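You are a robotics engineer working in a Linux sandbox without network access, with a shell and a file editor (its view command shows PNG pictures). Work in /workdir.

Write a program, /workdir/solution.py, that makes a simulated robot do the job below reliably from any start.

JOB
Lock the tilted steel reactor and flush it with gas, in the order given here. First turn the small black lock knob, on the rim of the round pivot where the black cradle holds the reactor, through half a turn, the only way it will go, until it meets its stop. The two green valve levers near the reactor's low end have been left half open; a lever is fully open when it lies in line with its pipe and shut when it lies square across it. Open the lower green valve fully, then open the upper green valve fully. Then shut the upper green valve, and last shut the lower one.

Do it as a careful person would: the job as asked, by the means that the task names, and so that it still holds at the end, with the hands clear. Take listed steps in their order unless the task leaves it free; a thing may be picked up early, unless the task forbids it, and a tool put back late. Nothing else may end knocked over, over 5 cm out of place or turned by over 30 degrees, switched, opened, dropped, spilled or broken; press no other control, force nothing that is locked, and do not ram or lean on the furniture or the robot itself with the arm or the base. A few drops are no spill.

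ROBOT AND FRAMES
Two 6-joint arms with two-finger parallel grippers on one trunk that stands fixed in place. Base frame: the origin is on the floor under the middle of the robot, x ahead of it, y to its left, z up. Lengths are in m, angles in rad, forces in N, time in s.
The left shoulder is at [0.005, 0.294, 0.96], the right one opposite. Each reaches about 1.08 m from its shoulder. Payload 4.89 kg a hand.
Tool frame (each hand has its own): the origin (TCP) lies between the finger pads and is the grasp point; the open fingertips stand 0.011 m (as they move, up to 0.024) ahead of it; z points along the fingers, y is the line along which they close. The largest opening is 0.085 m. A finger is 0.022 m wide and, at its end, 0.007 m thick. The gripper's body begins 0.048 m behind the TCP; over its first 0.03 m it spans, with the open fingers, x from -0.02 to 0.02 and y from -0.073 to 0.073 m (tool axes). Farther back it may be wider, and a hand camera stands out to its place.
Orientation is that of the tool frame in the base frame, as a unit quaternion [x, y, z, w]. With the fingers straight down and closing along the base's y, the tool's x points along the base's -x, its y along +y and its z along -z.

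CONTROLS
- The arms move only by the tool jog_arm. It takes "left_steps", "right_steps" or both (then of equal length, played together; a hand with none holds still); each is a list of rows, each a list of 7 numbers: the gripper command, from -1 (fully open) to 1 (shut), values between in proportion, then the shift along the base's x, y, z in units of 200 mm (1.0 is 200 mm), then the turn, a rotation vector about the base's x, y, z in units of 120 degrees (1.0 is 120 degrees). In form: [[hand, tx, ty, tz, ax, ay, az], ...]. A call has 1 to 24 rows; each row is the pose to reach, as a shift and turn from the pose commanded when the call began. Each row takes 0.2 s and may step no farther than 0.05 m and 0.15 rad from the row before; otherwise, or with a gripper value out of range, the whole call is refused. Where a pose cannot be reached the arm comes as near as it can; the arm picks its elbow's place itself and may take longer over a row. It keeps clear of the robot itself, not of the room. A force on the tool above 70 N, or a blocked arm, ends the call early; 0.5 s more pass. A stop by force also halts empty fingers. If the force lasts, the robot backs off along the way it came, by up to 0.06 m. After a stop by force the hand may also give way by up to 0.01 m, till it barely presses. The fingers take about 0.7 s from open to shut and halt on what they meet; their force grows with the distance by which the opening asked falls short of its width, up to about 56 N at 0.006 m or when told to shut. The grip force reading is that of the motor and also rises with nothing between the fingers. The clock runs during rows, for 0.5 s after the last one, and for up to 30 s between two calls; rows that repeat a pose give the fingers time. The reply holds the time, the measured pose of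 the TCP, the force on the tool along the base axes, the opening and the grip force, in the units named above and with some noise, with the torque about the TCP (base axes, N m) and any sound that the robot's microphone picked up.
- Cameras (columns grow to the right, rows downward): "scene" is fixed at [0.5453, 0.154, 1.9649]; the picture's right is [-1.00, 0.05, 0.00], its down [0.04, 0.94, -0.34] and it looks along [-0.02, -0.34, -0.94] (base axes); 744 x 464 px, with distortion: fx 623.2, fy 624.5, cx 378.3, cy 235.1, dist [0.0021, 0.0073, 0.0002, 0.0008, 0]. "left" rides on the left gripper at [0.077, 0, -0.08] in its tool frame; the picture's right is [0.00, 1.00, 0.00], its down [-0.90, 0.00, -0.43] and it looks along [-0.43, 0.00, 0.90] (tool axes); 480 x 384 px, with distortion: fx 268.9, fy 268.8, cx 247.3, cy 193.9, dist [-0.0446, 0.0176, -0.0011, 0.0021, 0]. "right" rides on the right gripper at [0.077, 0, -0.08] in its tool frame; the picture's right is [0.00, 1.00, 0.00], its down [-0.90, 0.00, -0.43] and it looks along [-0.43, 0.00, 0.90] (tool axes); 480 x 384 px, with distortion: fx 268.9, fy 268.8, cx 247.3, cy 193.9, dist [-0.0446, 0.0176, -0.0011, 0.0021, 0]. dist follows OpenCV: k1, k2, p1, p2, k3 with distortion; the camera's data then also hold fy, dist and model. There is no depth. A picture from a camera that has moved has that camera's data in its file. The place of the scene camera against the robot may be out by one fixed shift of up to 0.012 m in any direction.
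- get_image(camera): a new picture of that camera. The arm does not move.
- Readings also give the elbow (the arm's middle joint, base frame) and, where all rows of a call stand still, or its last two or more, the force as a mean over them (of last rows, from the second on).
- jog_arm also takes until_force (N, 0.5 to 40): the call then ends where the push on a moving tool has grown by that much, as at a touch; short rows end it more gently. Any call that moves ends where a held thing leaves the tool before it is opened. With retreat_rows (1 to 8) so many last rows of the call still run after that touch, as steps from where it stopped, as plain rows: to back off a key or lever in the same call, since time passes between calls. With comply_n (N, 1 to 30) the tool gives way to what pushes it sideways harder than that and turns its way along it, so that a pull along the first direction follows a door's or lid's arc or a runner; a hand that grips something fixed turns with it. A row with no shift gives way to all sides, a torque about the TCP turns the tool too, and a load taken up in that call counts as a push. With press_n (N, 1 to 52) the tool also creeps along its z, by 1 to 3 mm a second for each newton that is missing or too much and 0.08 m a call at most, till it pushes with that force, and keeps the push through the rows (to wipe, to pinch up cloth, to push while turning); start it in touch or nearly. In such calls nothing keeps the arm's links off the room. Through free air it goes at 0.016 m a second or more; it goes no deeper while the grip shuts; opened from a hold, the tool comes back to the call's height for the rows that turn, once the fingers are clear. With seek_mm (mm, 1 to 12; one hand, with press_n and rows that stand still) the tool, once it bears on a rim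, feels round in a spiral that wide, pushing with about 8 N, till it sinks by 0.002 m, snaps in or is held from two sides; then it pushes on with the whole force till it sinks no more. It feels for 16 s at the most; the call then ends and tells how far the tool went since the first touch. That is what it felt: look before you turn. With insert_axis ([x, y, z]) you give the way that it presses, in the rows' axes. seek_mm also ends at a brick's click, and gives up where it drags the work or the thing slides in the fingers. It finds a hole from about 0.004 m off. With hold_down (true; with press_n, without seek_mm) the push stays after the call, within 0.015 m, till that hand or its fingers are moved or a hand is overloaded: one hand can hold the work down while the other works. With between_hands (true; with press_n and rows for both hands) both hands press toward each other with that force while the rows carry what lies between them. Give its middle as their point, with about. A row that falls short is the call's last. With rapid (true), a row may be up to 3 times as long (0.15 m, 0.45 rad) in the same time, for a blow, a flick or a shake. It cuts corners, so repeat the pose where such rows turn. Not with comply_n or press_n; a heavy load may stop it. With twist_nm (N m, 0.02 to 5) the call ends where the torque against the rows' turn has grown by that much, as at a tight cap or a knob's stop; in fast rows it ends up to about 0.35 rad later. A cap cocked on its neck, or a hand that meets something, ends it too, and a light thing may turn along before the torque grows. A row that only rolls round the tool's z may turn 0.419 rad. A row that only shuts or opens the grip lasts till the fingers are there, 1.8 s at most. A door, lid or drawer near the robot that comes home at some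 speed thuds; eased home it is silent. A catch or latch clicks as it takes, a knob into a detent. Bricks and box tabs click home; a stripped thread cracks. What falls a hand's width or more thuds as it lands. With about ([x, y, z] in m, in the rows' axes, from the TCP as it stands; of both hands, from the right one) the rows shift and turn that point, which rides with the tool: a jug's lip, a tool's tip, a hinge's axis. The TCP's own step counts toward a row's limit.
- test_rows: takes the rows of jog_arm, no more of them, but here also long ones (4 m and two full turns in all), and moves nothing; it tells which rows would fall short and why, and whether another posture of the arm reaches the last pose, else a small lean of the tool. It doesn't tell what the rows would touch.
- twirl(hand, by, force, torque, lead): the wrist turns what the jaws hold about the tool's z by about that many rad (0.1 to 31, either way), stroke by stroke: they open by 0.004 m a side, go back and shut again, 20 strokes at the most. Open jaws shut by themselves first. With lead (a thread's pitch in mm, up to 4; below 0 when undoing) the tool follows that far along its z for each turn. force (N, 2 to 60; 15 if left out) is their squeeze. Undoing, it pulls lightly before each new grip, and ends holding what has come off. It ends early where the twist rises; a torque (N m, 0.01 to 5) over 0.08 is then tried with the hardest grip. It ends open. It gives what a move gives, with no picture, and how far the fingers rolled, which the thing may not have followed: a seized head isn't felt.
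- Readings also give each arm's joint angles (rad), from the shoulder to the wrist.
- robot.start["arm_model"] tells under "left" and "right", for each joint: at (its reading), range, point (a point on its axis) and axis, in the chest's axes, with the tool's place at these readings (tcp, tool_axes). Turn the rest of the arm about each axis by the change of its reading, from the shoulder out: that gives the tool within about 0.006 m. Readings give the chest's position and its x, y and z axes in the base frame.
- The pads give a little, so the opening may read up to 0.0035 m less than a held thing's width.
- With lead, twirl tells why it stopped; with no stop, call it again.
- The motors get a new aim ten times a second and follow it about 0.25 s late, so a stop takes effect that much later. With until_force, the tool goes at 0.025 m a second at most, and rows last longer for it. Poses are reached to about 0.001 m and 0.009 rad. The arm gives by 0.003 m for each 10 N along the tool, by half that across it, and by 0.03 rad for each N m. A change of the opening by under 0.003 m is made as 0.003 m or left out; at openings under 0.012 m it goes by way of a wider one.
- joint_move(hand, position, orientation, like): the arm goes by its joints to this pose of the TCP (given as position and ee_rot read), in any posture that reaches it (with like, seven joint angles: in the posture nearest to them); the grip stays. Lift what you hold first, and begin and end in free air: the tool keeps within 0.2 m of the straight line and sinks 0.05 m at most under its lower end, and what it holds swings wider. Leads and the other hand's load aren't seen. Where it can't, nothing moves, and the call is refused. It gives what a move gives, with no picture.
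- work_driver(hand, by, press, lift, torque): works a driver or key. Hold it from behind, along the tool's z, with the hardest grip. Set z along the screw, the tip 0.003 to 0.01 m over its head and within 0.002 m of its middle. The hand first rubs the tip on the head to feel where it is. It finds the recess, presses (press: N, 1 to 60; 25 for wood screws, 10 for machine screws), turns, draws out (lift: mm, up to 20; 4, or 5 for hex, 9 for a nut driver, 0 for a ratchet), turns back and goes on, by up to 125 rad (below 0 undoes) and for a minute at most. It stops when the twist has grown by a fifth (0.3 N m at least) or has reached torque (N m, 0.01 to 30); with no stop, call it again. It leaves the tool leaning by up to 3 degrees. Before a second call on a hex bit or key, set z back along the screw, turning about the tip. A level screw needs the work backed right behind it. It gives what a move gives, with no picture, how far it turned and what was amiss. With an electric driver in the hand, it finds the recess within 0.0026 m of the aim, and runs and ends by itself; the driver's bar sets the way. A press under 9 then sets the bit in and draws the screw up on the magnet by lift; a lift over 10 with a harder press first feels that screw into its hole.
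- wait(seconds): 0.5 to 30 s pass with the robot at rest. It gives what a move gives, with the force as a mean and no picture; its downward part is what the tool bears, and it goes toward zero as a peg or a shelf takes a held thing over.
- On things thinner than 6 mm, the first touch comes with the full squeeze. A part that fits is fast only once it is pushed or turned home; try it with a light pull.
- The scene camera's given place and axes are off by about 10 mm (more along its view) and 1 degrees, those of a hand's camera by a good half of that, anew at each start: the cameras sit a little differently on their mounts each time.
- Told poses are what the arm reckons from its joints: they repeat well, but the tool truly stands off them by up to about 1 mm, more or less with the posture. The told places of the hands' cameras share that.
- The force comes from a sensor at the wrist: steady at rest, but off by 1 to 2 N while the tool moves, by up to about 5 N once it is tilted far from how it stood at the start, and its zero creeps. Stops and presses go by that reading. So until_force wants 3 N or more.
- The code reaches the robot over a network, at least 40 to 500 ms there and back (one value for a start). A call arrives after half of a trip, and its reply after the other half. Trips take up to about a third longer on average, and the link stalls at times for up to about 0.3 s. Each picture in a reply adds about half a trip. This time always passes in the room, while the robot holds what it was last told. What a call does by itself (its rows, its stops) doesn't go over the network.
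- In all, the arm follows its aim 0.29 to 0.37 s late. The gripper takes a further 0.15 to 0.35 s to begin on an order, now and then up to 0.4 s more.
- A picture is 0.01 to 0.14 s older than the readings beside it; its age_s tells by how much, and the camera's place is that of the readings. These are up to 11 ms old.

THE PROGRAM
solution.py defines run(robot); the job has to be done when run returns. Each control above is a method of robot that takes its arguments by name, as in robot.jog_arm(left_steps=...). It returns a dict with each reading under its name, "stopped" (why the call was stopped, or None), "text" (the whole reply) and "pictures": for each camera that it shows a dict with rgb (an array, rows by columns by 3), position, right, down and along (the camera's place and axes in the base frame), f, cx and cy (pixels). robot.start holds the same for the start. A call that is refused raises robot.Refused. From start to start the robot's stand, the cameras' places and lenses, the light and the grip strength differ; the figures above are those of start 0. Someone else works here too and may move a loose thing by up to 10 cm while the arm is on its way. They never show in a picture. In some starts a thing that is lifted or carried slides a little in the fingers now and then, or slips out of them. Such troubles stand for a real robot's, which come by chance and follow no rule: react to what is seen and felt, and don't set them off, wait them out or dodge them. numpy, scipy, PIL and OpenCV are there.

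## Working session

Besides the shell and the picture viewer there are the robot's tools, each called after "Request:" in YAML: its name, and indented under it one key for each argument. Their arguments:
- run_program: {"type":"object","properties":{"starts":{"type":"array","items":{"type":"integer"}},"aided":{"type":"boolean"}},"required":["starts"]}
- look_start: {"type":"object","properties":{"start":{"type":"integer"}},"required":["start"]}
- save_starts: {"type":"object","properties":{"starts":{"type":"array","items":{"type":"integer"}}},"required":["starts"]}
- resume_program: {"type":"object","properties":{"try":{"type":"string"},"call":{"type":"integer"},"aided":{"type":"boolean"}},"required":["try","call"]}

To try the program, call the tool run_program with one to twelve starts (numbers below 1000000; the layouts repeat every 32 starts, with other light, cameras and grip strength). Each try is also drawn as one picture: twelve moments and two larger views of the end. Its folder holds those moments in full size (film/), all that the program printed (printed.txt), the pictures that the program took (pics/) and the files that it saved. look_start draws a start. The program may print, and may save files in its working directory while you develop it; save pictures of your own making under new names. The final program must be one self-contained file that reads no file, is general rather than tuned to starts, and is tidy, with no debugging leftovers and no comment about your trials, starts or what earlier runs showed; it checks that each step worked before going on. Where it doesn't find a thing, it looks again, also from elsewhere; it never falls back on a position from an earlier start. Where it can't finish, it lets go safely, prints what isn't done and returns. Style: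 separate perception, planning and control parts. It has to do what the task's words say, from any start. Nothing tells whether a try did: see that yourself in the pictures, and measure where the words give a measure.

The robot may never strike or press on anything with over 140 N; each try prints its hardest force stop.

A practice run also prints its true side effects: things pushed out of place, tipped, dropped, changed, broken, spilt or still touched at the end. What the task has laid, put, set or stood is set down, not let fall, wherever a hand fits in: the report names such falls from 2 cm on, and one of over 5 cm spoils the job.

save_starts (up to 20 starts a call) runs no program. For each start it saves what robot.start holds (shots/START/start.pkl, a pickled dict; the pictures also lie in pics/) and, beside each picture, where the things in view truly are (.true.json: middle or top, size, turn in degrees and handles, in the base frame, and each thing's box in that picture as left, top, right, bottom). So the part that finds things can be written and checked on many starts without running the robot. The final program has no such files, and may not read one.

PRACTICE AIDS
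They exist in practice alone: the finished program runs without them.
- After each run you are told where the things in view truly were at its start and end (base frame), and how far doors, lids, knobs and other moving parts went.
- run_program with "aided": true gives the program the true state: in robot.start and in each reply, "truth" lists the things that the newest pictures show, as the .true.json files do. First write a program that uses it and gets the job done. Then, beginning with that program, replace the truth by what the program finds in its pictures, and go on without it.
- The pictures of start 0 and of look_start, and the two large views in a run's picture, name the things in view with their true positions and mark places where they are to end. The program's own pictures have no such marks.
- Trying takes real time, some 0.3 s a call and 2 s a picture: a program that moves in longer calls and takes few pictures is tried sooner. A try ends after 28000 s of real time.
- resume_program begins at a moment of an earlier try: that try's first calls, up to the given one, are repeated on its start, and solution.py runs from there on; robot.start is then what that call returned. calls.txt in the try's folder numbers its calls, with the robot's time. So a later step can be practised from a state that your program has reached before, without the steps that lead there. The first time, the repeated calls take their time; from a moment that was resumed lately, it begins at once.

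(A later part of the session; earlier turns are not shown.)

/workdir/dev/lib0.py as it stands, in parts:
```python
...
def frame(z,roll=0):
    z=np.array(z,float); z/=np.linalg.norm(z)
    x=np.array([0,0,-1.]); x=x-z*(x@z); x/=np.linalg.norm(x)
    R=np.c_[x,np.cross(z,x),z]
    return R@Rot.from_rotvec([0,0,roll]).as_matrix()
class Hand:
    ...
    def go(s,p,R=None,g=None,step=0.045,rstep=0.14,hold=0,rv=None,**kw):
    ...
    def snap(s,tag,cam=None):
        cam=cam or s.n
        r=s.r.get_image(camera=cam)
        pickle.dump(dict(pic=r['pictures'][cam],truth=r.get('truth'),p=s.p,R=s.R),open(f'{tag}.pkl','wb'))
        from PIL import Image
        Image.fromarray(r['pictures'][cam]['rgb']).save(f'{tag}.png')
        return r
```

Request:
run_program:
  starts: [0]
  aided: true

```text
start 0: the program ran to its end; ended at 18 s after 17 calls; force stops 0; side effects: none; picture: runs/003_start0/film.png
truly, at the start (base frame, m): tilt lock knob middle [0.641, -0.136, 1.234], turned to 180.0 degrees (shut 0.0, open 180.0); lower green vent valve middle [0.709, 0.014, 1.117], turned to 45.0 degrees (shut 0.0, open 90.0); upper green gas valve middle [0.694, -0.044, 1.205], turned to 45.0 degrees (shut 0.0, open 90.0); cream water tube middle [0.629, 0.238, 1.261]; blue gas tube middle [0.681, 0.211, 1.418]; white water tube middle [0.68, 0.22, 1.269]; white sensor tube middle [0.662, -0.099, 1.298]; transmitter cable middle [0.69, -0.139, 1.288]; thin white tube middle [0.705, 0.145, 1.219]; red mains switch middle [0.697, 0.319, 1.246], turned to 0.0 degrees (shut 0.0, open 90.0); black sensor cable middle [0.668, -0.119, 1.165]; black mains lead middle [0.74, 0.144, 1.225]; grey data cable middle [0.722, 0.138, 1.15]; white pump hose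 middle [0.612, 0.482, 1.311]; level pump switch middle [0.716, 0.32, 1.172], turned to -12.0 degrees (shut -12.0, open 12.0)
truly, at the end (base frame, m): tilt lock knob middle [0.641, -0.136, 1.234], turned to 180.0 degrees (shut 0.0, open 180.0); lower green vent valve middle [0.709, 0.014, 1.117], turned to 45.0 degrees (shut 0.0, open 90.0); upper green gas valve middle [0.694, -0.044, 1.205], turned to 45.0 degrees (shut 0.0, open 90.0); black sensor cable middle [0.668, -0.119, 1.165]; grey data cable middle [0.722, 0.138, 1.15]; thin white tube middle [0.705, 0.145, 1.219]; white sensor tube middle [0.662, -0.099, 1.298]; black mains lead middle [0.74, 0.144, 1.225]; transmitter cable middle [0.69, -0.139, 1.288]; cream water tube middle [0.629, 0.238, 1.261]; white water tube middle [0.68, 0.22, 1.269]; white thermocouple wire middle [0.597, -0.189, 1.011]; flow meter cable middle [0.684, -0.189, 1.055]; blue vent tube middle [0.678, 0.126, 0.918]; white signal wire middle [0.713, 0.027, 0.897]; sampler ring pin middle [0.762, -0.089, 0.946], slid to -0.0 (shut 0.0, open 0.014)
truly, parts that move: tilt lock knob turns from 0 (shut) to 180 (open) degrees: 180 at the start, 180 to 180 on the way, 180 at the end; lower green vent valve turns from 0 (shut) to 90 (open) degrees: 45 at the start, 45 to 45 on the way, 45 at the end; upper green gas valve turns from 0 (shut) to 90 (open) degrees: 45 at the start, 45 to 45 on the way, 45 at the end; red mains switch turns from 0 (shut) to 90 (open) degrees: 0 at the start, 0 to 0 on the way, 0 at the end; level pump switch turns from -12 (shut) to 12 (open) degrees: -12 at the start, -12 to -12 on the way, -12 at the end; level pump cover turns from 0 (shut) to 100 (open) degrees: 0 at the start, 0 to 0 on the way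, 0 at the end; steel reactor turns from -4 (shut) to 8 (open) degrees: -2.9 at the start, -2.9 to -2.9 on the way, -2.9 at the end; sampler ring pin slides from 0 (shut) to 14 (open) mm: -0 at the start, -0 to -0 on the way, -0 at the end
: [0.5, -0.3, 0.0]
right_wrist_torque: [0.04, 0.06, 0.02]
right_gripper_width: 0.0851
right_grip_force: 0.0
right_joint angles: [-0.791, -0.545, 0.0, 1.25, 0.703, 1.567, -0.791]
right_elbow: [-0.09, -0.2578, 1.3231]
right joints allow a turn about the tool's z of: [3.84, -2.269]
chest position: [0.0003, -0.0001, 0.9599]
chest axes: [[1.0, 0.0, -0.0001], [0.0, 1.0, 0.0001], [0.0001, -0.0001, 1.0]]
dict_keys(['stopped', 'text', 'time', 'left_position', 'left_ee_rot', 'left_wrist_force', 'left_wrist_torque', 'left_gripper_width', 'left_grip_force', 'left_joint angles', 'left_elbow', 'right_position', 'right_ee_rot', 'right_wrist_force', 'right_wrist_torque', 'right_gripper_width', 'right_grip_force', 'right_joint angles', 'right_elbow', "right joints allow a turn about the tool's z of", 'chest position', 'chest axes', 'truth', 'pictures']) dict_keys([])
left t 4.1 p [0.3594 0.0798 1.3003] err [-0.0006 -0.0002  0.0003] rerr [-0.0038 -0.0016 -0.0001] F [0.9, -0.9, -1.1] T [0.13, -0.01, 0.1] w 0.0851 0.0 q [0.716, -0.414, 0.0, 1.857, 2.201, 1.881, 0.314]
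left t 5.6 p [0.4194 0.0207 1.2503] err [-0.0006  0.0007  0.0003] rerr [ 0.0005  0.0031 -0.0007] F [1.1, -1.1, -1.3] T [0.1, -0.09, 0.13] w 0.0851 0.1 q [0.792, -0.18, 0.0, 2.046, 2.946, 2.039, 0.237]
taken
left t 7.2 p [0.4697 0.0003 1.1802] err [-0.0003  0.0003  0.0002] rerr [ 0.0032  0.0024 -0.0018] F [-0.5, -1.0, -1.4] T [0.05, -0.16, 0.21] w 0.0851 0.1 q [0.768, 0.262, 0.0, 2.142, 3.971, 2.073, -0.002]
left t 10.3 p [ 0.4702 -0.0003  1.1802] err [ 0.0002 -0.0003  0.0002] rerr [ 0.0011 -0.0003  0.0019] F [0.2, -0.9, -1.8] T [0.04, -0.22, 0.15] w 0.0851 0.0 q [0.771, 0.267, 0.0, 2.136, 3.976, 2.08, -1.501]
left t 13.4 p [ 0.4701 -0.0004  1.1801] err [ 0.0001 -0.0004  0.0001] rerr [-0.001   0.0015  0.0001] F [-0.3, -0.9, -2.1] T [0.03, -0.24, 0.19] w 0.0851 0.0 q [0.77, 0.265, 0.0, 2.138, 3.972, 2.08, -2.998]
left t 14.8 p [ 0.5196 -0.1     1.234 ] err [-0.0004  0.      0.    ] rerr [-0.0021  0.0034  0.0044] F [0.0, -0.7, -1.8] T [0.04, -0.19, 0.15] w 0.0851 0.0 q [0.848, 0.4, 0.0, 1.756, 3.725, 2.159, -2.995]
left t 16.3 p [0.5199 0.0005 1.1999] err [-0.0001  0.0005 -0.0001] rerr [-0.0039  0.0002 -0.0023] F [0.2, -0.8, -2.1] T [0.02, -0.24, 0.16] w 0.0851 0.1 q [0.682, 0.276, 0.0, 2.053, 3.899, 1.99, -2.997]
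left t 17.4 p [0.57   0.0203 1.1594] err [ 0.      0.0003 -0.0006] rerr [-0.0038  0.0019  0.0002] F [-0.3, -0.7, -1.4] T [0.07, -0.13, 0.17] w 0.0851 0.1 q [0.571, 0.379, 0.0, 2.047, 3.995, 1.88, -2.995]
```

```bash
cd /workdir; ls runs/003_start0 runs/003_start0/*/; cat > dev/mont.py <<'E'
import sys
from PIL import Image
out,cols,sc=sys.argv[1],int(sys.argv[2]),float(sys.argv[3])
ims=[Image.open(f).convert('RGB') for f in sys.argv[4:]]
ims=[i.resize((int(i.width*sc),int(i.height*sc)),Image.LANCZOS) for i in ims]
w=max(i.width for i in ims);h=max(i.height for i in ims)
W=Image.new('RGB',(w*cols,h*((len(ims)+cols-1)//cols)))
for k,i in enumerate(ims): W.paste(i,(w*(k%cols),h*(k//cols)))
W.save(out)
E
R=runs/003_start0; python3 dev/mont.py /tmp/m.png 2 1.6 $R/a1.png $R/a2.png $R/a3.png $R/a4.png; python3 dev/mont.py /tmp/m2.png 2 2 $R/a5.png $R/a6.png
```

```text
runs/003_start0:
a0.pkl
a0.png
a1.pkl
a1.png
a2.pkl
a2.png
a3.pkl
a3.png
a4.pkl
a4.png
a5.pkl
a5.png
a6.pkl
a6.png
calls.txt
film
film.png
pics
printed.txt
s.pkl
s.png
solution.py

runs/003_start0/film/:
00_0s.png
01_0s.png
02_6s.png
03_6s.png
04_6s.png
05_13s.png
06_13s.png
07_18s.png
08_18s.png
09_18s.png
10_18s.png
11_18s.png

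runs/003_start0/pics/:
000_left.json
000_left.png
000_right.json
000_right.png
000_scene.json
000_scene.png
003_left.json
003_left.png
006_left.json
006_left.png
008_left.json
008_left.png
010_left.json
010_left.png
013_left.json
013_left.png
015_left.json
015_left.png
018_left.json
018_left.png
019_scene.json
019_scene.png
```

View /tmp/m.png

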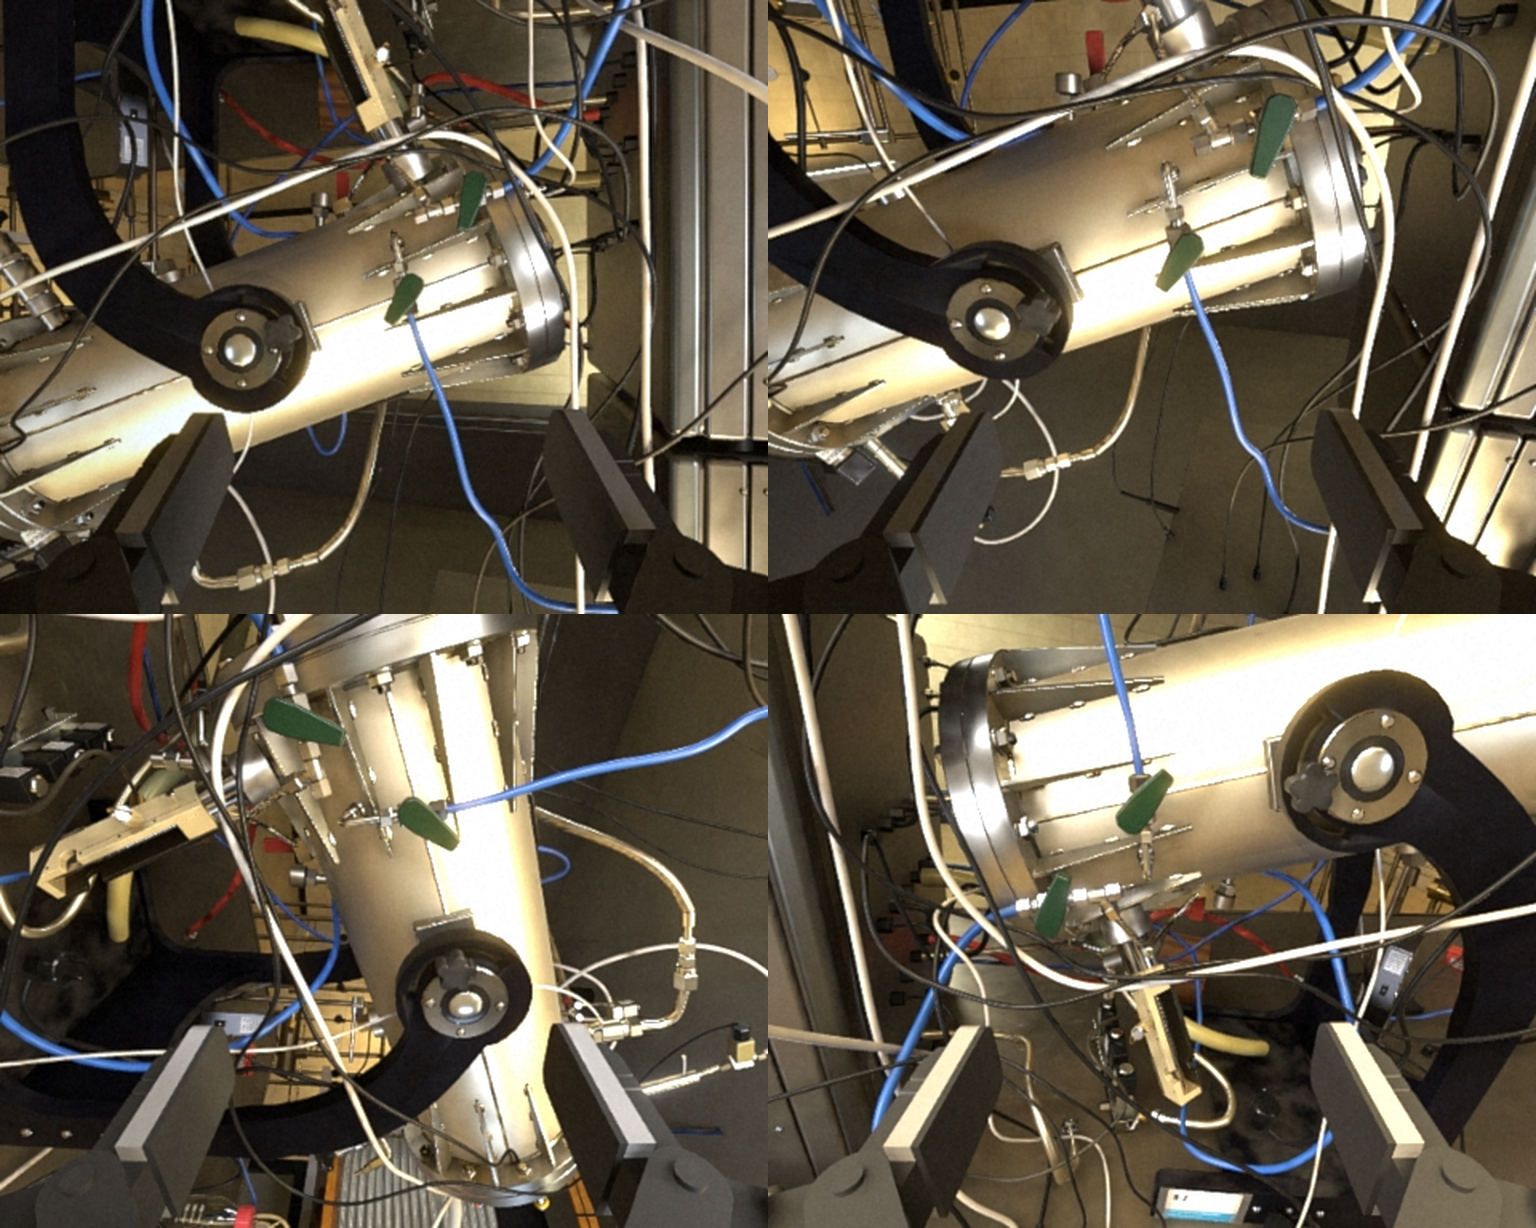

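View /tmp/m2.png

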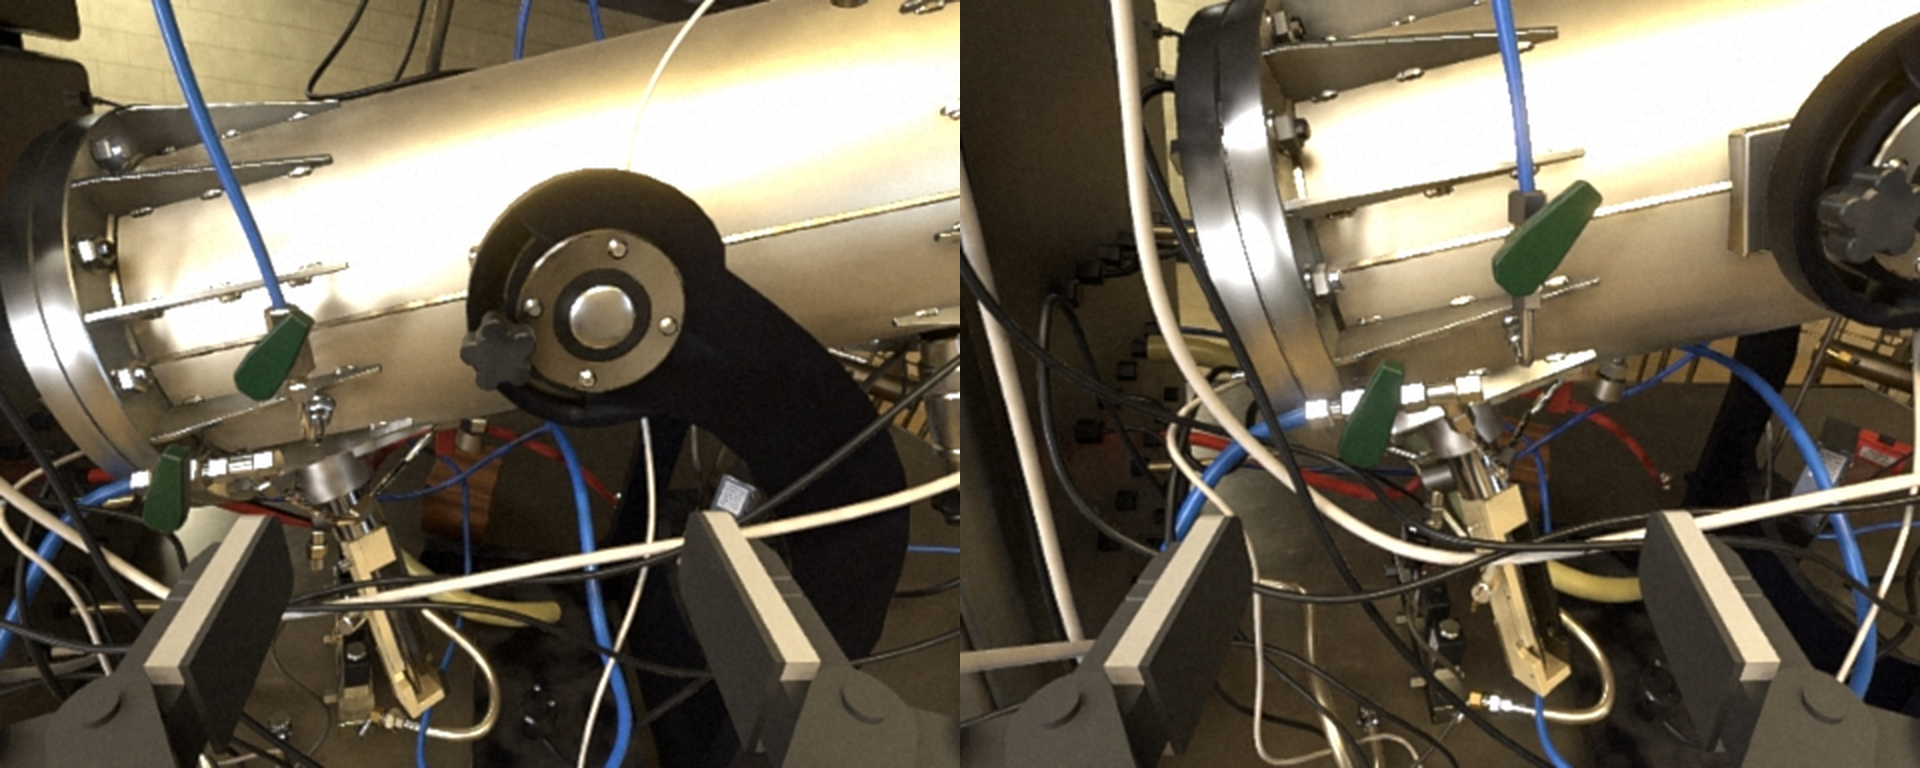

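View /workdir/runs/003_start0/film.png

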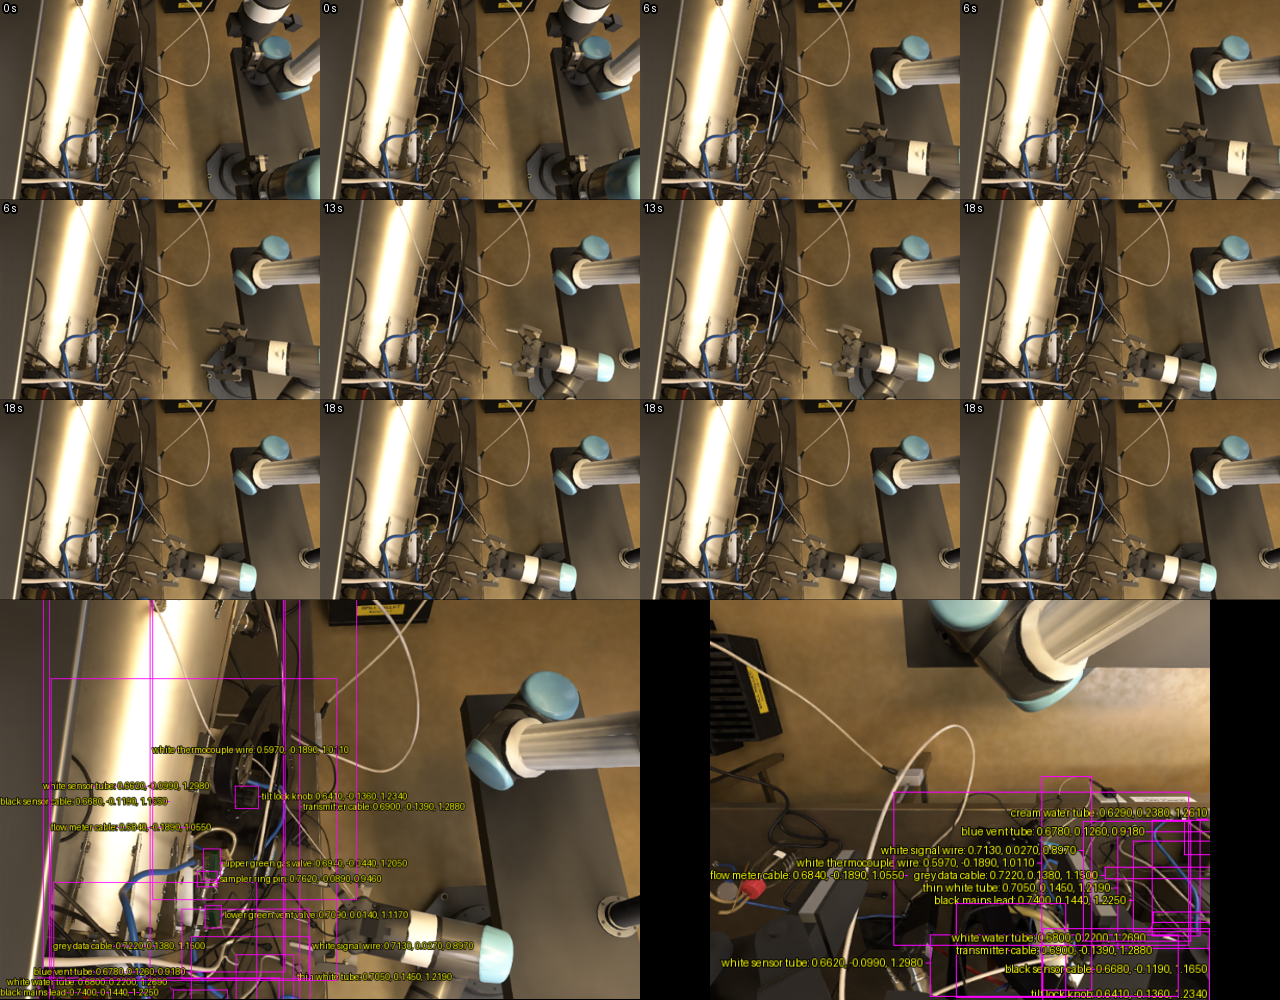

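```bash
cd /workdir; cat runs/003_start0/calls.txt | cut -c1-200| head -8; python3 -c "
import json
for t in json.load(open('shots/0/pics/000_scene.true.json'))['things']:
    if 'corners' in t: print(t['name'],t['corners'])
"
```

```text
1 2.0 s jog_arm
2 4.1 s jog_arm
3 4.2 s get_image
4 5.6 s jog_arm
5 5.6 s get_image
6 7.2 s jog_arm
7 7.3 s get_image
8 10.3 s jog_arm
cream water tube [[0.68, 0.259, 1.613], [0.68, 0.259, 1.653], [0.569, 0.217, 0.75], [0.569, 0.217, 0.75]]
blue gas tube [[0.72, -0.045, 1.221], [0.708, 0.495, 1.495], [0.635, 0.498, 1.451], [0.72, -0.045, 1.221]]
white water tube [[0.83, 0.166, 0.86], [0.669, 0.276, 1.673], [0.617, 0.23, 1.141], [0.797, 0.117, 0.888]]
white sensor tube [[0.71, 0.118, 1.693], [0.709, 0.117, 1.633], [0.621, -0.566, 1.309], [0.627, -0.567, 1.328]]
transmitter cable [[0.856, 0.05, 1.733], [0.715, 0.164, 1.206], [0.566, -0.436, 1.148], [0.681, -0.528, 1.525]]
thin white tube [[0.723, 0.181, 1.773], [0.72, 0.182, 1.692], [0.61, 0.067, 0.75], [0.664, 0.043, 0.746]]
black sensor cable [[0.83, 0.166, 1.04], [0.704, 0.141, 1.113], [0.621, -0.522, 1.389], [0.629, -0.529, 1.399]]
black mains lead [[0.786, 0.136, 1.614], [0.743, 0.17, 1.142], [0.644, 0.147, 0.75], [0.663, 0.092, 0.748]]
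grey data cable [[0.827, -0.102, 0.918], [0.644, 0.408, 1.03], [0.642, 0.406, 1.05], [0.719, -0.068, 0.892]]
white pump hose [[0.636, 0.428, 1.761], [0.609, 0.516, 1.434], [0.605, 0.512, 1.394], [0.636, 0.428, 1.761]]
```

```bash
cd /workdir; cat > dev/p2.py <<'E'
def run(robot):
    L=Hand(robot,'left'); Rr=Hand(robot,'right')
    r=Rr.go([0.25,-0.42,1.38])
    n=np.array([.966,-.259,0]); rr=np.array([-.259,-.966,0]); up=np.array([0,0,1.])
    L.go([0.36,0.08,1.30],frame([.7,-.2,-.7]))
    L.go([0.42,0.02,1.25],frame([.9,-.25,-.43]))
    tr={t['name']:t for t in L.snap('b00')['truth']}
    K=np.array(tr['tilt lock knob']['centre']); U=np.array(tr['upper green gas valve']['centre']); W=np.array(tr['lower green vent valve']['centre'])
    def view(tag,T,az,el,roll,dist):
        z=n*np.cos(az)*np.cos(el)+rr*np.sin(az)*np.cos(el)+up*np.sin(el)
        L.go(T-z*dist,frame(z,roll),hold=1); L.snap(tag)
    M=(K+W)/2
    view('b01',M,0,-.4,0,.15)
    view('b02',M,0,0,0,.15)
    view('b03',M,0,0,0.8,.15)
    view('b04',M,0,0,1.57,.15)
    view('b05',M,0,0,2.3,.15)
    view('b06',M,0,0,3.0,.15)
    view('b07',M,0,-.5,3.0,.15)
    view('b08',M,0.4,0,3.0,.15)
    view('b09',K,0,0,3.0,.07)
    view('b10',K,0,-.6,3.0,.08)
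    view('b11',K,0,0,1.57,.07)
    view('b12',U,0,0,1.57,.10)
    view('b13',U,0,0,3.0,.08)
    view('b14',U,0,-.6,3.0,.08)
    view('b15',W,0,-.6,3.0,.12)
    view('b16',W,0,0,3.0,.13)
    view('b17',W,0,0,1.57,.13)
    view('b18',M,0,0,0,.17)
    view('b19',M,0,0,-1.57,.16)
    view('b20',M,-.3,0,-1.57,.16)
    view('b21',M,0,0,-2.5,.16)
E
cat dev/lib0.py dev/p2.py > solution.py
```

```text
(no output)
```

Request:
run_program:
  starts: [0]
  aided: true

```text
start 0: the program ran to its end; ended at 55 s after 46 calls; force stops 0; side effects: none; picture: runs/004_start0/film.png
truly, at the start (base frame, m): tilt lock knob middle [0.641, -0.136, 1.234], turned to 180.0 degrees (shut 0.0, open 180.0); lower green vent valve middle [0.709, 0.014, 1.117], turned to 45.0 degrees (shut 0.0, open 90.0); upper green gas valve middle [0.694, -0.044, 1.205], turned to 45.0 degrees (shut 0.0, open 90.0); cream water tube middle [0.629, 0.238, 1.261]; blue gas tube middle [0.681, 0.211, 1.418]; white water tube middle [0.68, 0.22, 1.269]; white sensor tube middle [0.662, -0.099, 1.298]; transmitter cable middle [0.69, -0.139, 1.288]; thin white tube middle [0.705, 0.145, 1.219]; red mains switch middle [0.697, 0.319, 1.246], turned to 0.0 degrees (shut 0.0, open 90.0); black sensor cable middle [0.668, -0.119, 1.165]; black mains lead middle [0.74, 0.144, 1.225]; grey data cable middle [0.722, 0.138, 1.15]; white pump hose middle [0.612, 0.482, 1.311]; level pump switch middle [0.716, 0.32, 1.172], turned to -12.0 degrees (shut -12.0, open 12.0)
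truly, at the end (base frame, m): tilt lock knob middle [0.641, -0.136, 1.234], turned to 180.0 degrees (shut 0.0, open 180.0); lower green vent valve middle [0.709, 0.014, 1.117], turned to 45.0 degrees (shut 0.0, open 90.0); upper green gas valve middle [0.694, -0.044, 1.205], turned to 45.0 degrees (shut 0.0, open 90.0); black sensor cable middle [0.668, -0.119, 1.165]; white sensor tube middle [0.662, -0.099, 1.298]; transmitter cable middle [0.69, -0.139, 1.288]; white thermocouple wire middle [0.597, -0.189, 1.011]; thin white tube middle [0.705, 0.145, 1.219]; grey data cable middle [0.722, 0.138, 1.15]; flow meter cable middle [0.684, -0.189, 1.055]; black mains lead middle [0.74, 0.144, 1.225]; cream water tube middle [0.629, 0.238, 1.261]; white water tube middle [0.68, 0.22, 1.269]; blue vent tube middle [0.678, 0.126, 0.918]; sampler ring pin middle [0.762, -0.089, 0.946], slid to -0.0 (shut 0.0, open 0.014); white signal wire middle [0.713, 0.027, 0.897]
truly, parts that move: tilt lock knob turns from 0 (shut) to 180 (open) degrees: 180 at the start, 180 to 180 on the way, 180 at the end; lower green vent valve turns from 0 (shut) to 90 (open) degrees: 45 at the start, 45 to 45 on the way, 45 at the end; upper green gas valve turns from 0 (shut) to 90 (open) degrees: 45 at the start, 45 to 45 on the way, 45 at the end; red mains switch turns from 0 (shut) to 90 (open) degrees: 0 at the start, 0 to 0 on the way, 0 at the end; level pump switch turns from -12 (shut) to 12 (open) degrees: -12 at the start, -12 to -12 on the way, -12 at the end; level pump cover turns from 0 (shut) to 100 (open) degrees: 0 at the start, 0 to 0 on the way, 0 at the end; steel reactor turns from -4 (shut) to 8 (open) degrees: -2.9 at the start, -2.9 to -2.9 on the way, -2.9 at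 the end; sampler ring pin slides from 0 (shut) to 14 (open) mm: -0 at the start, -0 to -0 on the way, -0 at the end
 0.485, 0.0, 1.627, 3.679, 2.108, -2.995]
left t 26.2 p [ 0.5769 -0.1183  1.2792] err [-0.0003  0.0006  0.    ] rerr [ 0.0018  0.0019 -0.0012] F [1.0, -1.4, -1.8] T [0.13, -0.11, 0.17] w 0.0851 0.0 q [0.752, 0.279, 0.0, 1.372, 2.56, 1.969, -2.707]
left t 29.5 p [ 0.5728 -0.1181  1.2335] err [-0.0006 -0.0002 -0.0005] rerr [-0.0023 -0.0008  0.0002] F [0.1, -0.9, -1.6] T [0.05, -0.17, 0.17] w 0.0851 0.1 q [0.794, 0.487, 0.0, 1.625, 3.686, 2.103, -1.571]
left t 31.1 p [ 0.5969 -0.0182  1.205 ] err [-0.0005 -0.0001  0.    ] rerr [-0.0004 -0.0011 -0.0018] F [0.1, -1.2, -1.8] T [0.03, -0.2, 0.22] w 0.0851 0.1 q [0.611, 0.387, 0.0, 1.871, 3.831, 1.918, -1.571]
left t 34.4 p [ 0.6158 -0.0236  1.205 ] err [-0.0009 -0.0003  0.    ] rerr [ 0.0013 -0.0031  0.0006] F [-0.2, -1.1, -1.9] T [0.03, -0.19, 0.21] w 0.0851 0.1 q [0.597, 0.421, 0.0, 1.819, 3.814, 1.908, -3.004]
left t 36.5 p [ 0.6297 -0.0268  1.25  ] err [-0.0005  0.0001 -0.0002] rerr [-0.0002  0.0005  0.0026] F [0.9, -1.4, -1.5] T [0.14, -0.09, 0.17] w 0.0851 0.0 q [0.562, 0.202, 0.0, 1.55, 2.704, 1.819, -2.826]
left t 38.2 p [0.6128 0.0399 1.1848] err [-0.0005  0.0002  0.    ] rerr [-0.0022 -0.0021  0.0017] F [1.0, -1.5, -1.4] T [0.16, -0.07, 0.18] w 0.0851 0.0 q [0.461, 0.11, 0.0, 1.836, 2.911, 1.735, -2.885]
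left t 40.3 p [0.5832 0.0478 1.117 ] err [-0.0002  0.0001  0.    ] rerr [-0.0021  0.0032  0.0016] F [0.3, -1.1, -1.7] T [0.05, -0.19, 0.21] w 0.0851 0.1 q [0.499, 0.447, 0.0, 2.103, 4.119, 1.81, -2.995]
left t 43.6 p [0.5831 0.0477 1.1168] err [-0.0003  0.     -0.0002] rerr [-0.0043 -0.0005  0.0022] F [-0.1, -1.2, -1.8] T [0.04, -0.21, 0.22] w 0.0851 0.0 q [0.499, 0.452, 0.0, 2.103, 4.128, 1.81, -1.567]
left t 47.1 p [ 0.5104 -0.0168  1.1756] err [-0.0004  0.0002  0.0001] rerr [0.0004 0.0028 0.001 ] F [0.1, -1.3, -1.8] T [0.03, -0.21, 0.22] w 0.0851 0.1 q [0.731, 0.34, 0.0, 2.044, 3.95, 2.042, 0.002]
left t 50.6 p [ 0.5202 -0.0196  1.176 ] err [-0.0002 -0.      0.0005] rerr [ 0.0052 -0.0006  0.0033] F [0.0, -0.8, -2.1] T [0.03, -0.24, 0.15] w 0.0851 0.0 q [0.723, 0.356, 0.0, 2.021, 3.948, 2.035, 1.566]
left t 52.3 p [ 0.5151 -0.067   1.1754] err [ 0.      0.0001 -0.0001] rerr [-0.0028  0.0019  0.002 ] F [0.6, -0.6, -1.0] T [0.11, -0.06, 0.13] w 0.0851 0.1 q [0.915, 0.545, 0.0, 1.712, 3.826, 2.525, 1.574]
left t 54.8 p [ 0.5199 -0.0193  1.1755] err [-0.0005  0.0003  0.    ] rerr [0.0012 0.0014 0.001 ] F [0.0, -1.3, -1.6] T [0.05, -0.18, 0.24] w 0.0851 0.0 q [0.721, 0.353, 0.0, 2.025, 3.946, 2.03, 2.501]
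```

```bash
cd /workdir; R=runs/004_start0; python3 dev/mont.py /tmp/m.png 3 1.3 $R/b09.png $R/b10.png $R/b13.png $R/b14.png $R/b15.png $R/b16.png
```

```text
(no output)
```

View /tmp/m.png

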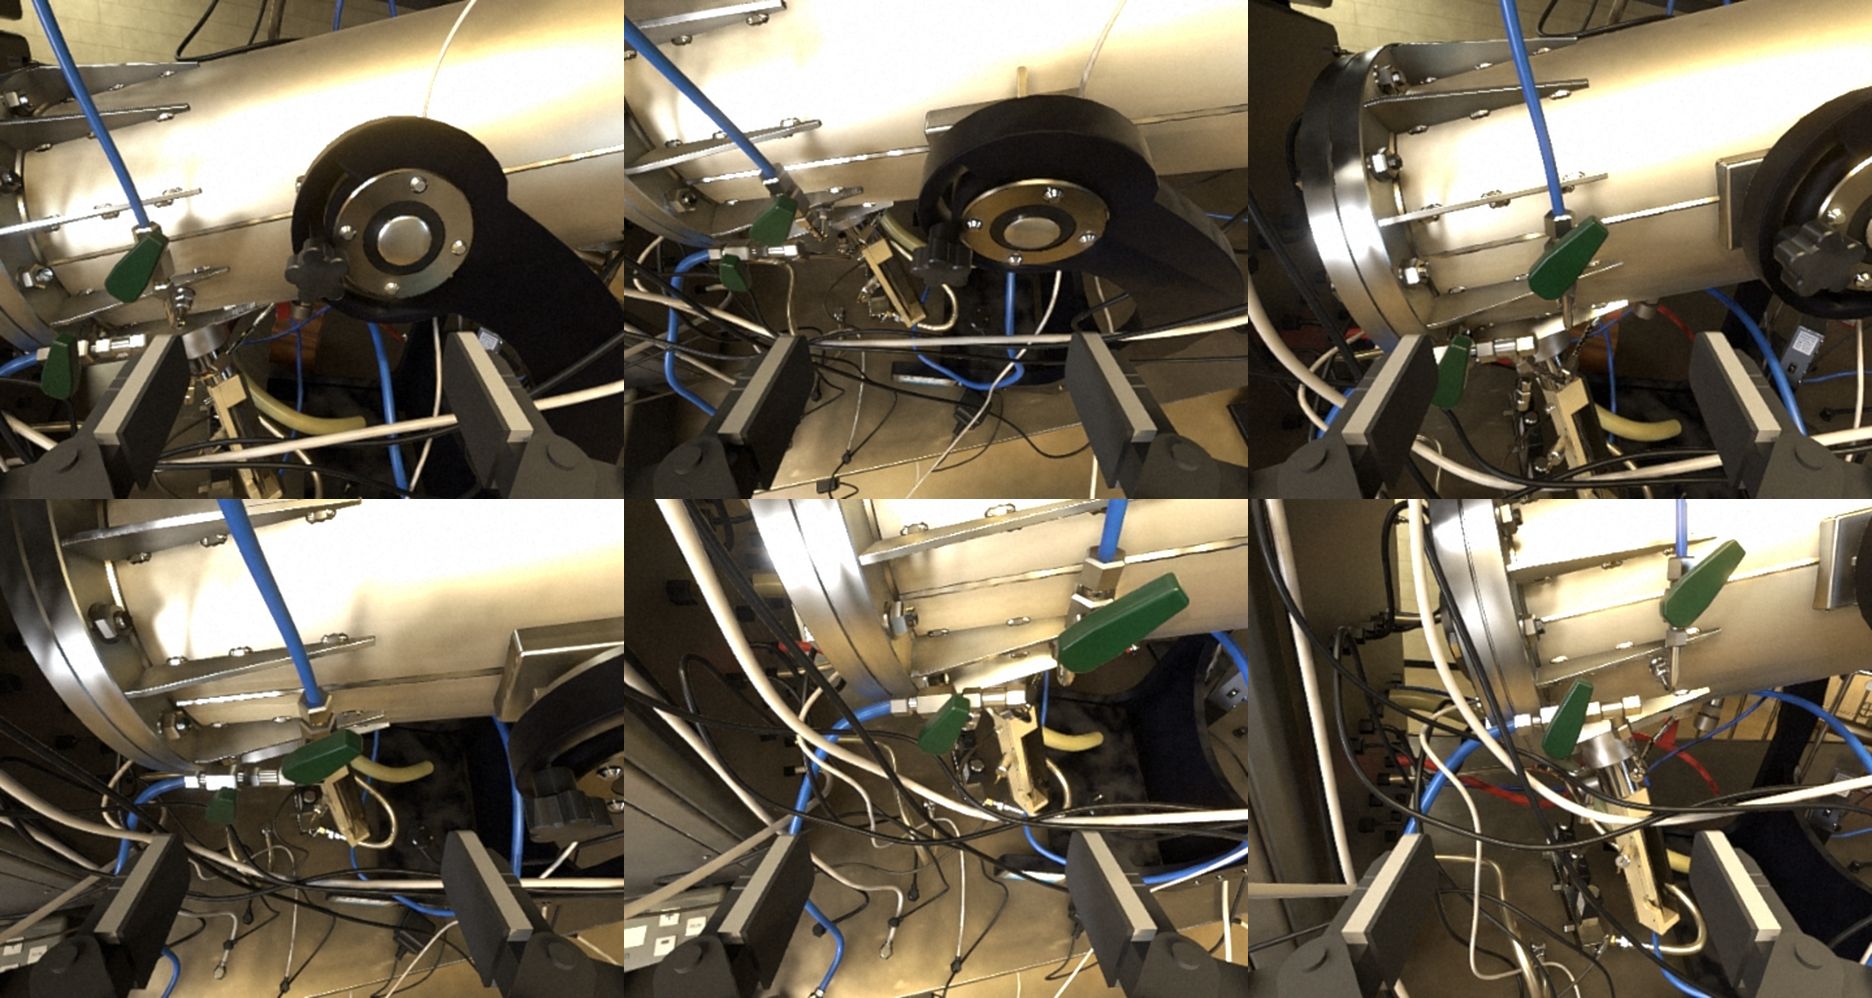

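```bash
cd /workdir; cat > dev/geo.py <<'E'
import numpy as np, pickle, glob, cv2
from scipy.spatial.transform import Rotation as Rot
from scipy.optimize import least_squares
np.set_printoptions(precision=4,suppress=True,linewidth=160)
n=np.array([np.cos(np.radians(15)),-np.sin(np.radians(15)),0]); up=np.array([0,0,1.]); rr=np.cross(n,up)
B=np.c_[rr,up,n]   # rig coords s,z,d
class Cam:
    def __init__(s,pic):
        s.rgb=np.asarray(pic['rgb']); s.p0=np.array(pic['position']); R=np.c_[pic['right'],pic['down'],pic['along']]
        s.R0=Rot.from_matrix(R).as_matrix(); s.K=np.array([[pic['f'],0,pic['cx']],[0,pic.get('fy',pic['f']),pic['cy']],[0,0,1]]); s.dist=np.array(pic['dist'],float)
        s.set(np.zeros(6))
    def set(s,e):
        s.p=s.p0+s.R0@e[:3]; s.R=s.R0@Rot.from_rotvec(e[3:6]).as_matrix()
    def norm(s,uv): return cv2.undistortPoints(np.asarray(uv,float).reshape(-1,1,2),s.K,s.dist).reshape(-1,2)
    def pn(s,P):
        c=(np.asarray(P)-s.p)@s.R; return c[...,:2]/c[...,2:]
    def proj(s,P):
        q=s.pn(P); x,y=q[...,0],q[...,1]; r2=x*x+y*y; k1,k2,p1,p2,k3=s.dist
        a=1+k1*r2+k2*r2*r2
        return np.stack([s.K[0,0]*(x*a+2*p1*x*y+p2*(r2+2*x*x))+s.K[0,2], s.K[1,1]*(y*a+p1*(r2+2*y*y)+2*p2*x*y)+s.K[1,2]],-1)
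    def rect(s,c,half,res):
        g=np.arange(-half,half+1e-9,res); X,Y=np.meshgrid(g,-g)
        uv=s.proj(c+X[...,None]*rr+Y[...,None]*up).astype(np.float32)
        return cv2.remap(s.rgb,uv[...,0],uv[...,1],cv2.INTER_CUBIC)
def load(d,pat='b*.pkl'): return [Cam(pickle.load(open(f,'rb'))['pic']) for f in sorted(glob.glob(d+'/'+pat))]
E
cat > dev/ba0.py <<'E'
import sys; sys.path.insert(0,'dev')
from geo import *
cams=load('runs/004_start0')
sift=cv2.SIFT_create(contrastThreshold=0.02,enable_precise_upscale=True)
F=[]
for c in cams:
    g=cv2.cvtColor(c.rgb,cv2.COLOR_RGB2GRAY); m=np.full(g.shape,255,np.uint8); m[250:,:150]=0; m[250:,335:]=0
    k,d=sift.detectAndCompute(g,m); F.append((c.norm([x.pt for x in k]),d))
M=[]
bf=cv2.BFMatcher()
for i in range(len(cams)):
    for j in range(i):
        if np.linalg.norm(cams[i].p-cams[j].p)<0.03: continue
        mm=[a for a,b in bf.knnMatch(F[i][1],F[j][1],k=2) if a.distance<0.7*b.distance]
        if len(mm)>5: M.append((i,j,F[i][0][[a.queryIdx for a in mm]],F[j][0][[a.trainIdx for a in mm]]))
print(len(M),sum(len(m[2]) for m in M))
def res(e):
    for c in cams: c.set(e)
    out=[]
    for i,j,a,b in M:
        if len(e)>6: a=a*(1+e[6]); b=b*(1+e[6])
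        A=np.c_[a,np.ones(len(a))]; Bb=np.c_[b,np.ones(len(a))]
        t=cams[i].p-cams[j].p; T=np.array([[0,-t[2],t[1]],[t[2],0,-t[0]],[-t[1],t[0],0]])
        E=cams[i].R.T@T@cams[j].R
        l1=Bb@E.T; l2=A@E
        out.append(269*np.sum(A*l1,1)/np.sqrt((l1[:,:2]**2).sum(1)+(l2[:,:2]**2).sum(1)))
    return np.concatenate(out)
for N in (7,6):
    e=np.zeros(N); print(np.median(abs(res(e))))
    for fs in (3,1,.4):
        e=least_squares(res,e,loss='cauchy',f_scale=fs,x_scale=0.01).x
    print(e,np.median(abs(res(e))))
np.save('/tmp/e0.npy',e)
res(e)
K=np.array([0.641,-0.136,1.234]); U=np.array([0.72,-0.045,1.196]); W=np.array([0.735,0.01,1.106])
rows=[]
for P,dd in ((K,-.007),(U,-.030),(W,-.030)):
    rows.append(np.hstack([cv2.drawMarker(cams[i].rect(P+n*dd,.045,.0003).copy(),(150,150),(255,0,255),0,10) for i in (2,4,6,9,13,16)]))
cv2.imwrite('/tmp/m.png',np.vstack(rows)[...,::-1])
E
python3 dev/ba0.py
```

```text
228 4028
37.28045726760588
[  311.5222   460.6982 -2596.5551     0.0815    -0.209      1.2038    -1.    ] 0.0014054596112272617
37.28045726760588
[ 0.0027 -0.0041  0.0005 -0.0052  0.0013  0.0075] 37.25499811973543
```

View /tmp/m.png

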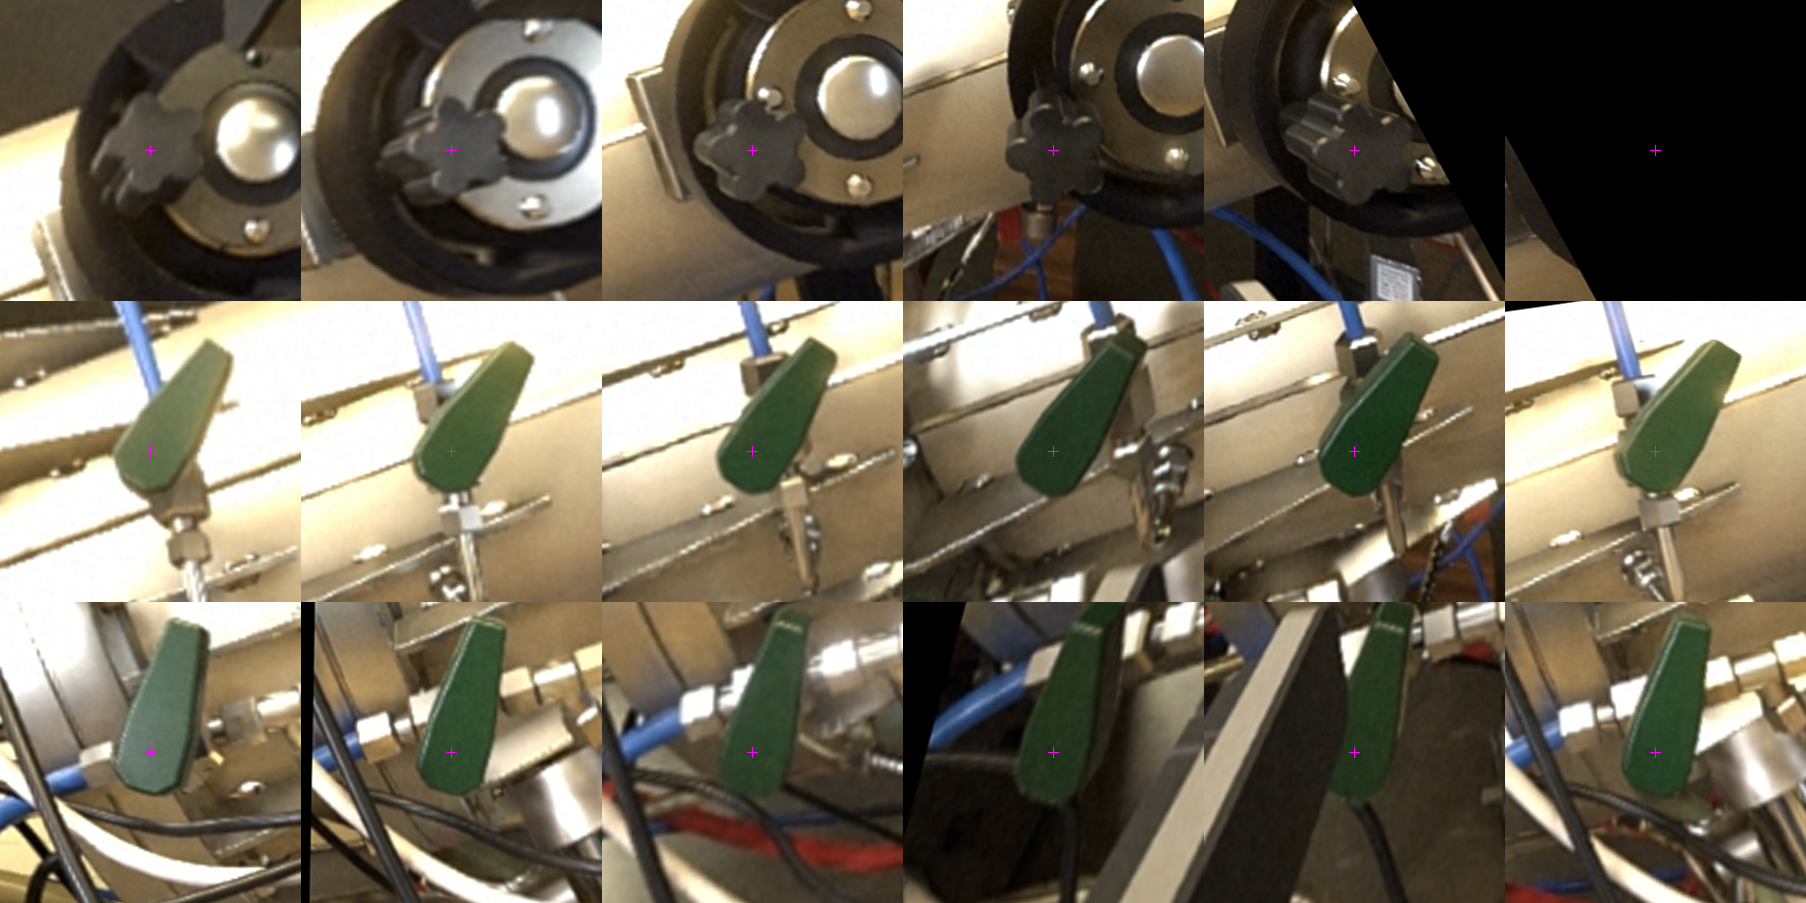

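```bash
cd /workdir; cat > /tmp/a.py <<'E'
import sys; sys.path.insert(0,'dev')
from geo import *
cams=load('runs/004_start0'); e=np.load('/tmp/e0.npy')
for c in cams: c.set(e)
W=np.array([0.735,0.01,1.106])
ims=[]
for dd in (-.015,-.03,-.045,-.06,-.075,-.09,-.105,-.12):
    st=np.array([cams[i].rect(W+n*dd,.11,.0005) for i in (0,1,2,3,4,5,6,7,8,15,16,17,18,19,20,21)]).astype(float)
    st[st.sum(-1)==0]=np.nan
    m=np.nan_to_num(np.nanmedian(st,0)).astype(np.uint8).copy()
    for r in (.02,.04,.06): cv2.circle(m,(220,220),int(r/.0005),(255,0,255),1)
    cv2.putText(m,str(dd),(5,20),0,.7,(0,255,255),2)
    ims.append(m)
cv2.imwrite('/tmp/m.png',np.vstack([np.hstack(ims[:4]),np.hstack(ims[4:])])[...,::-1])
E
python3 /tmp/a.py 2>/dev/null
```

```text
(no output)
```

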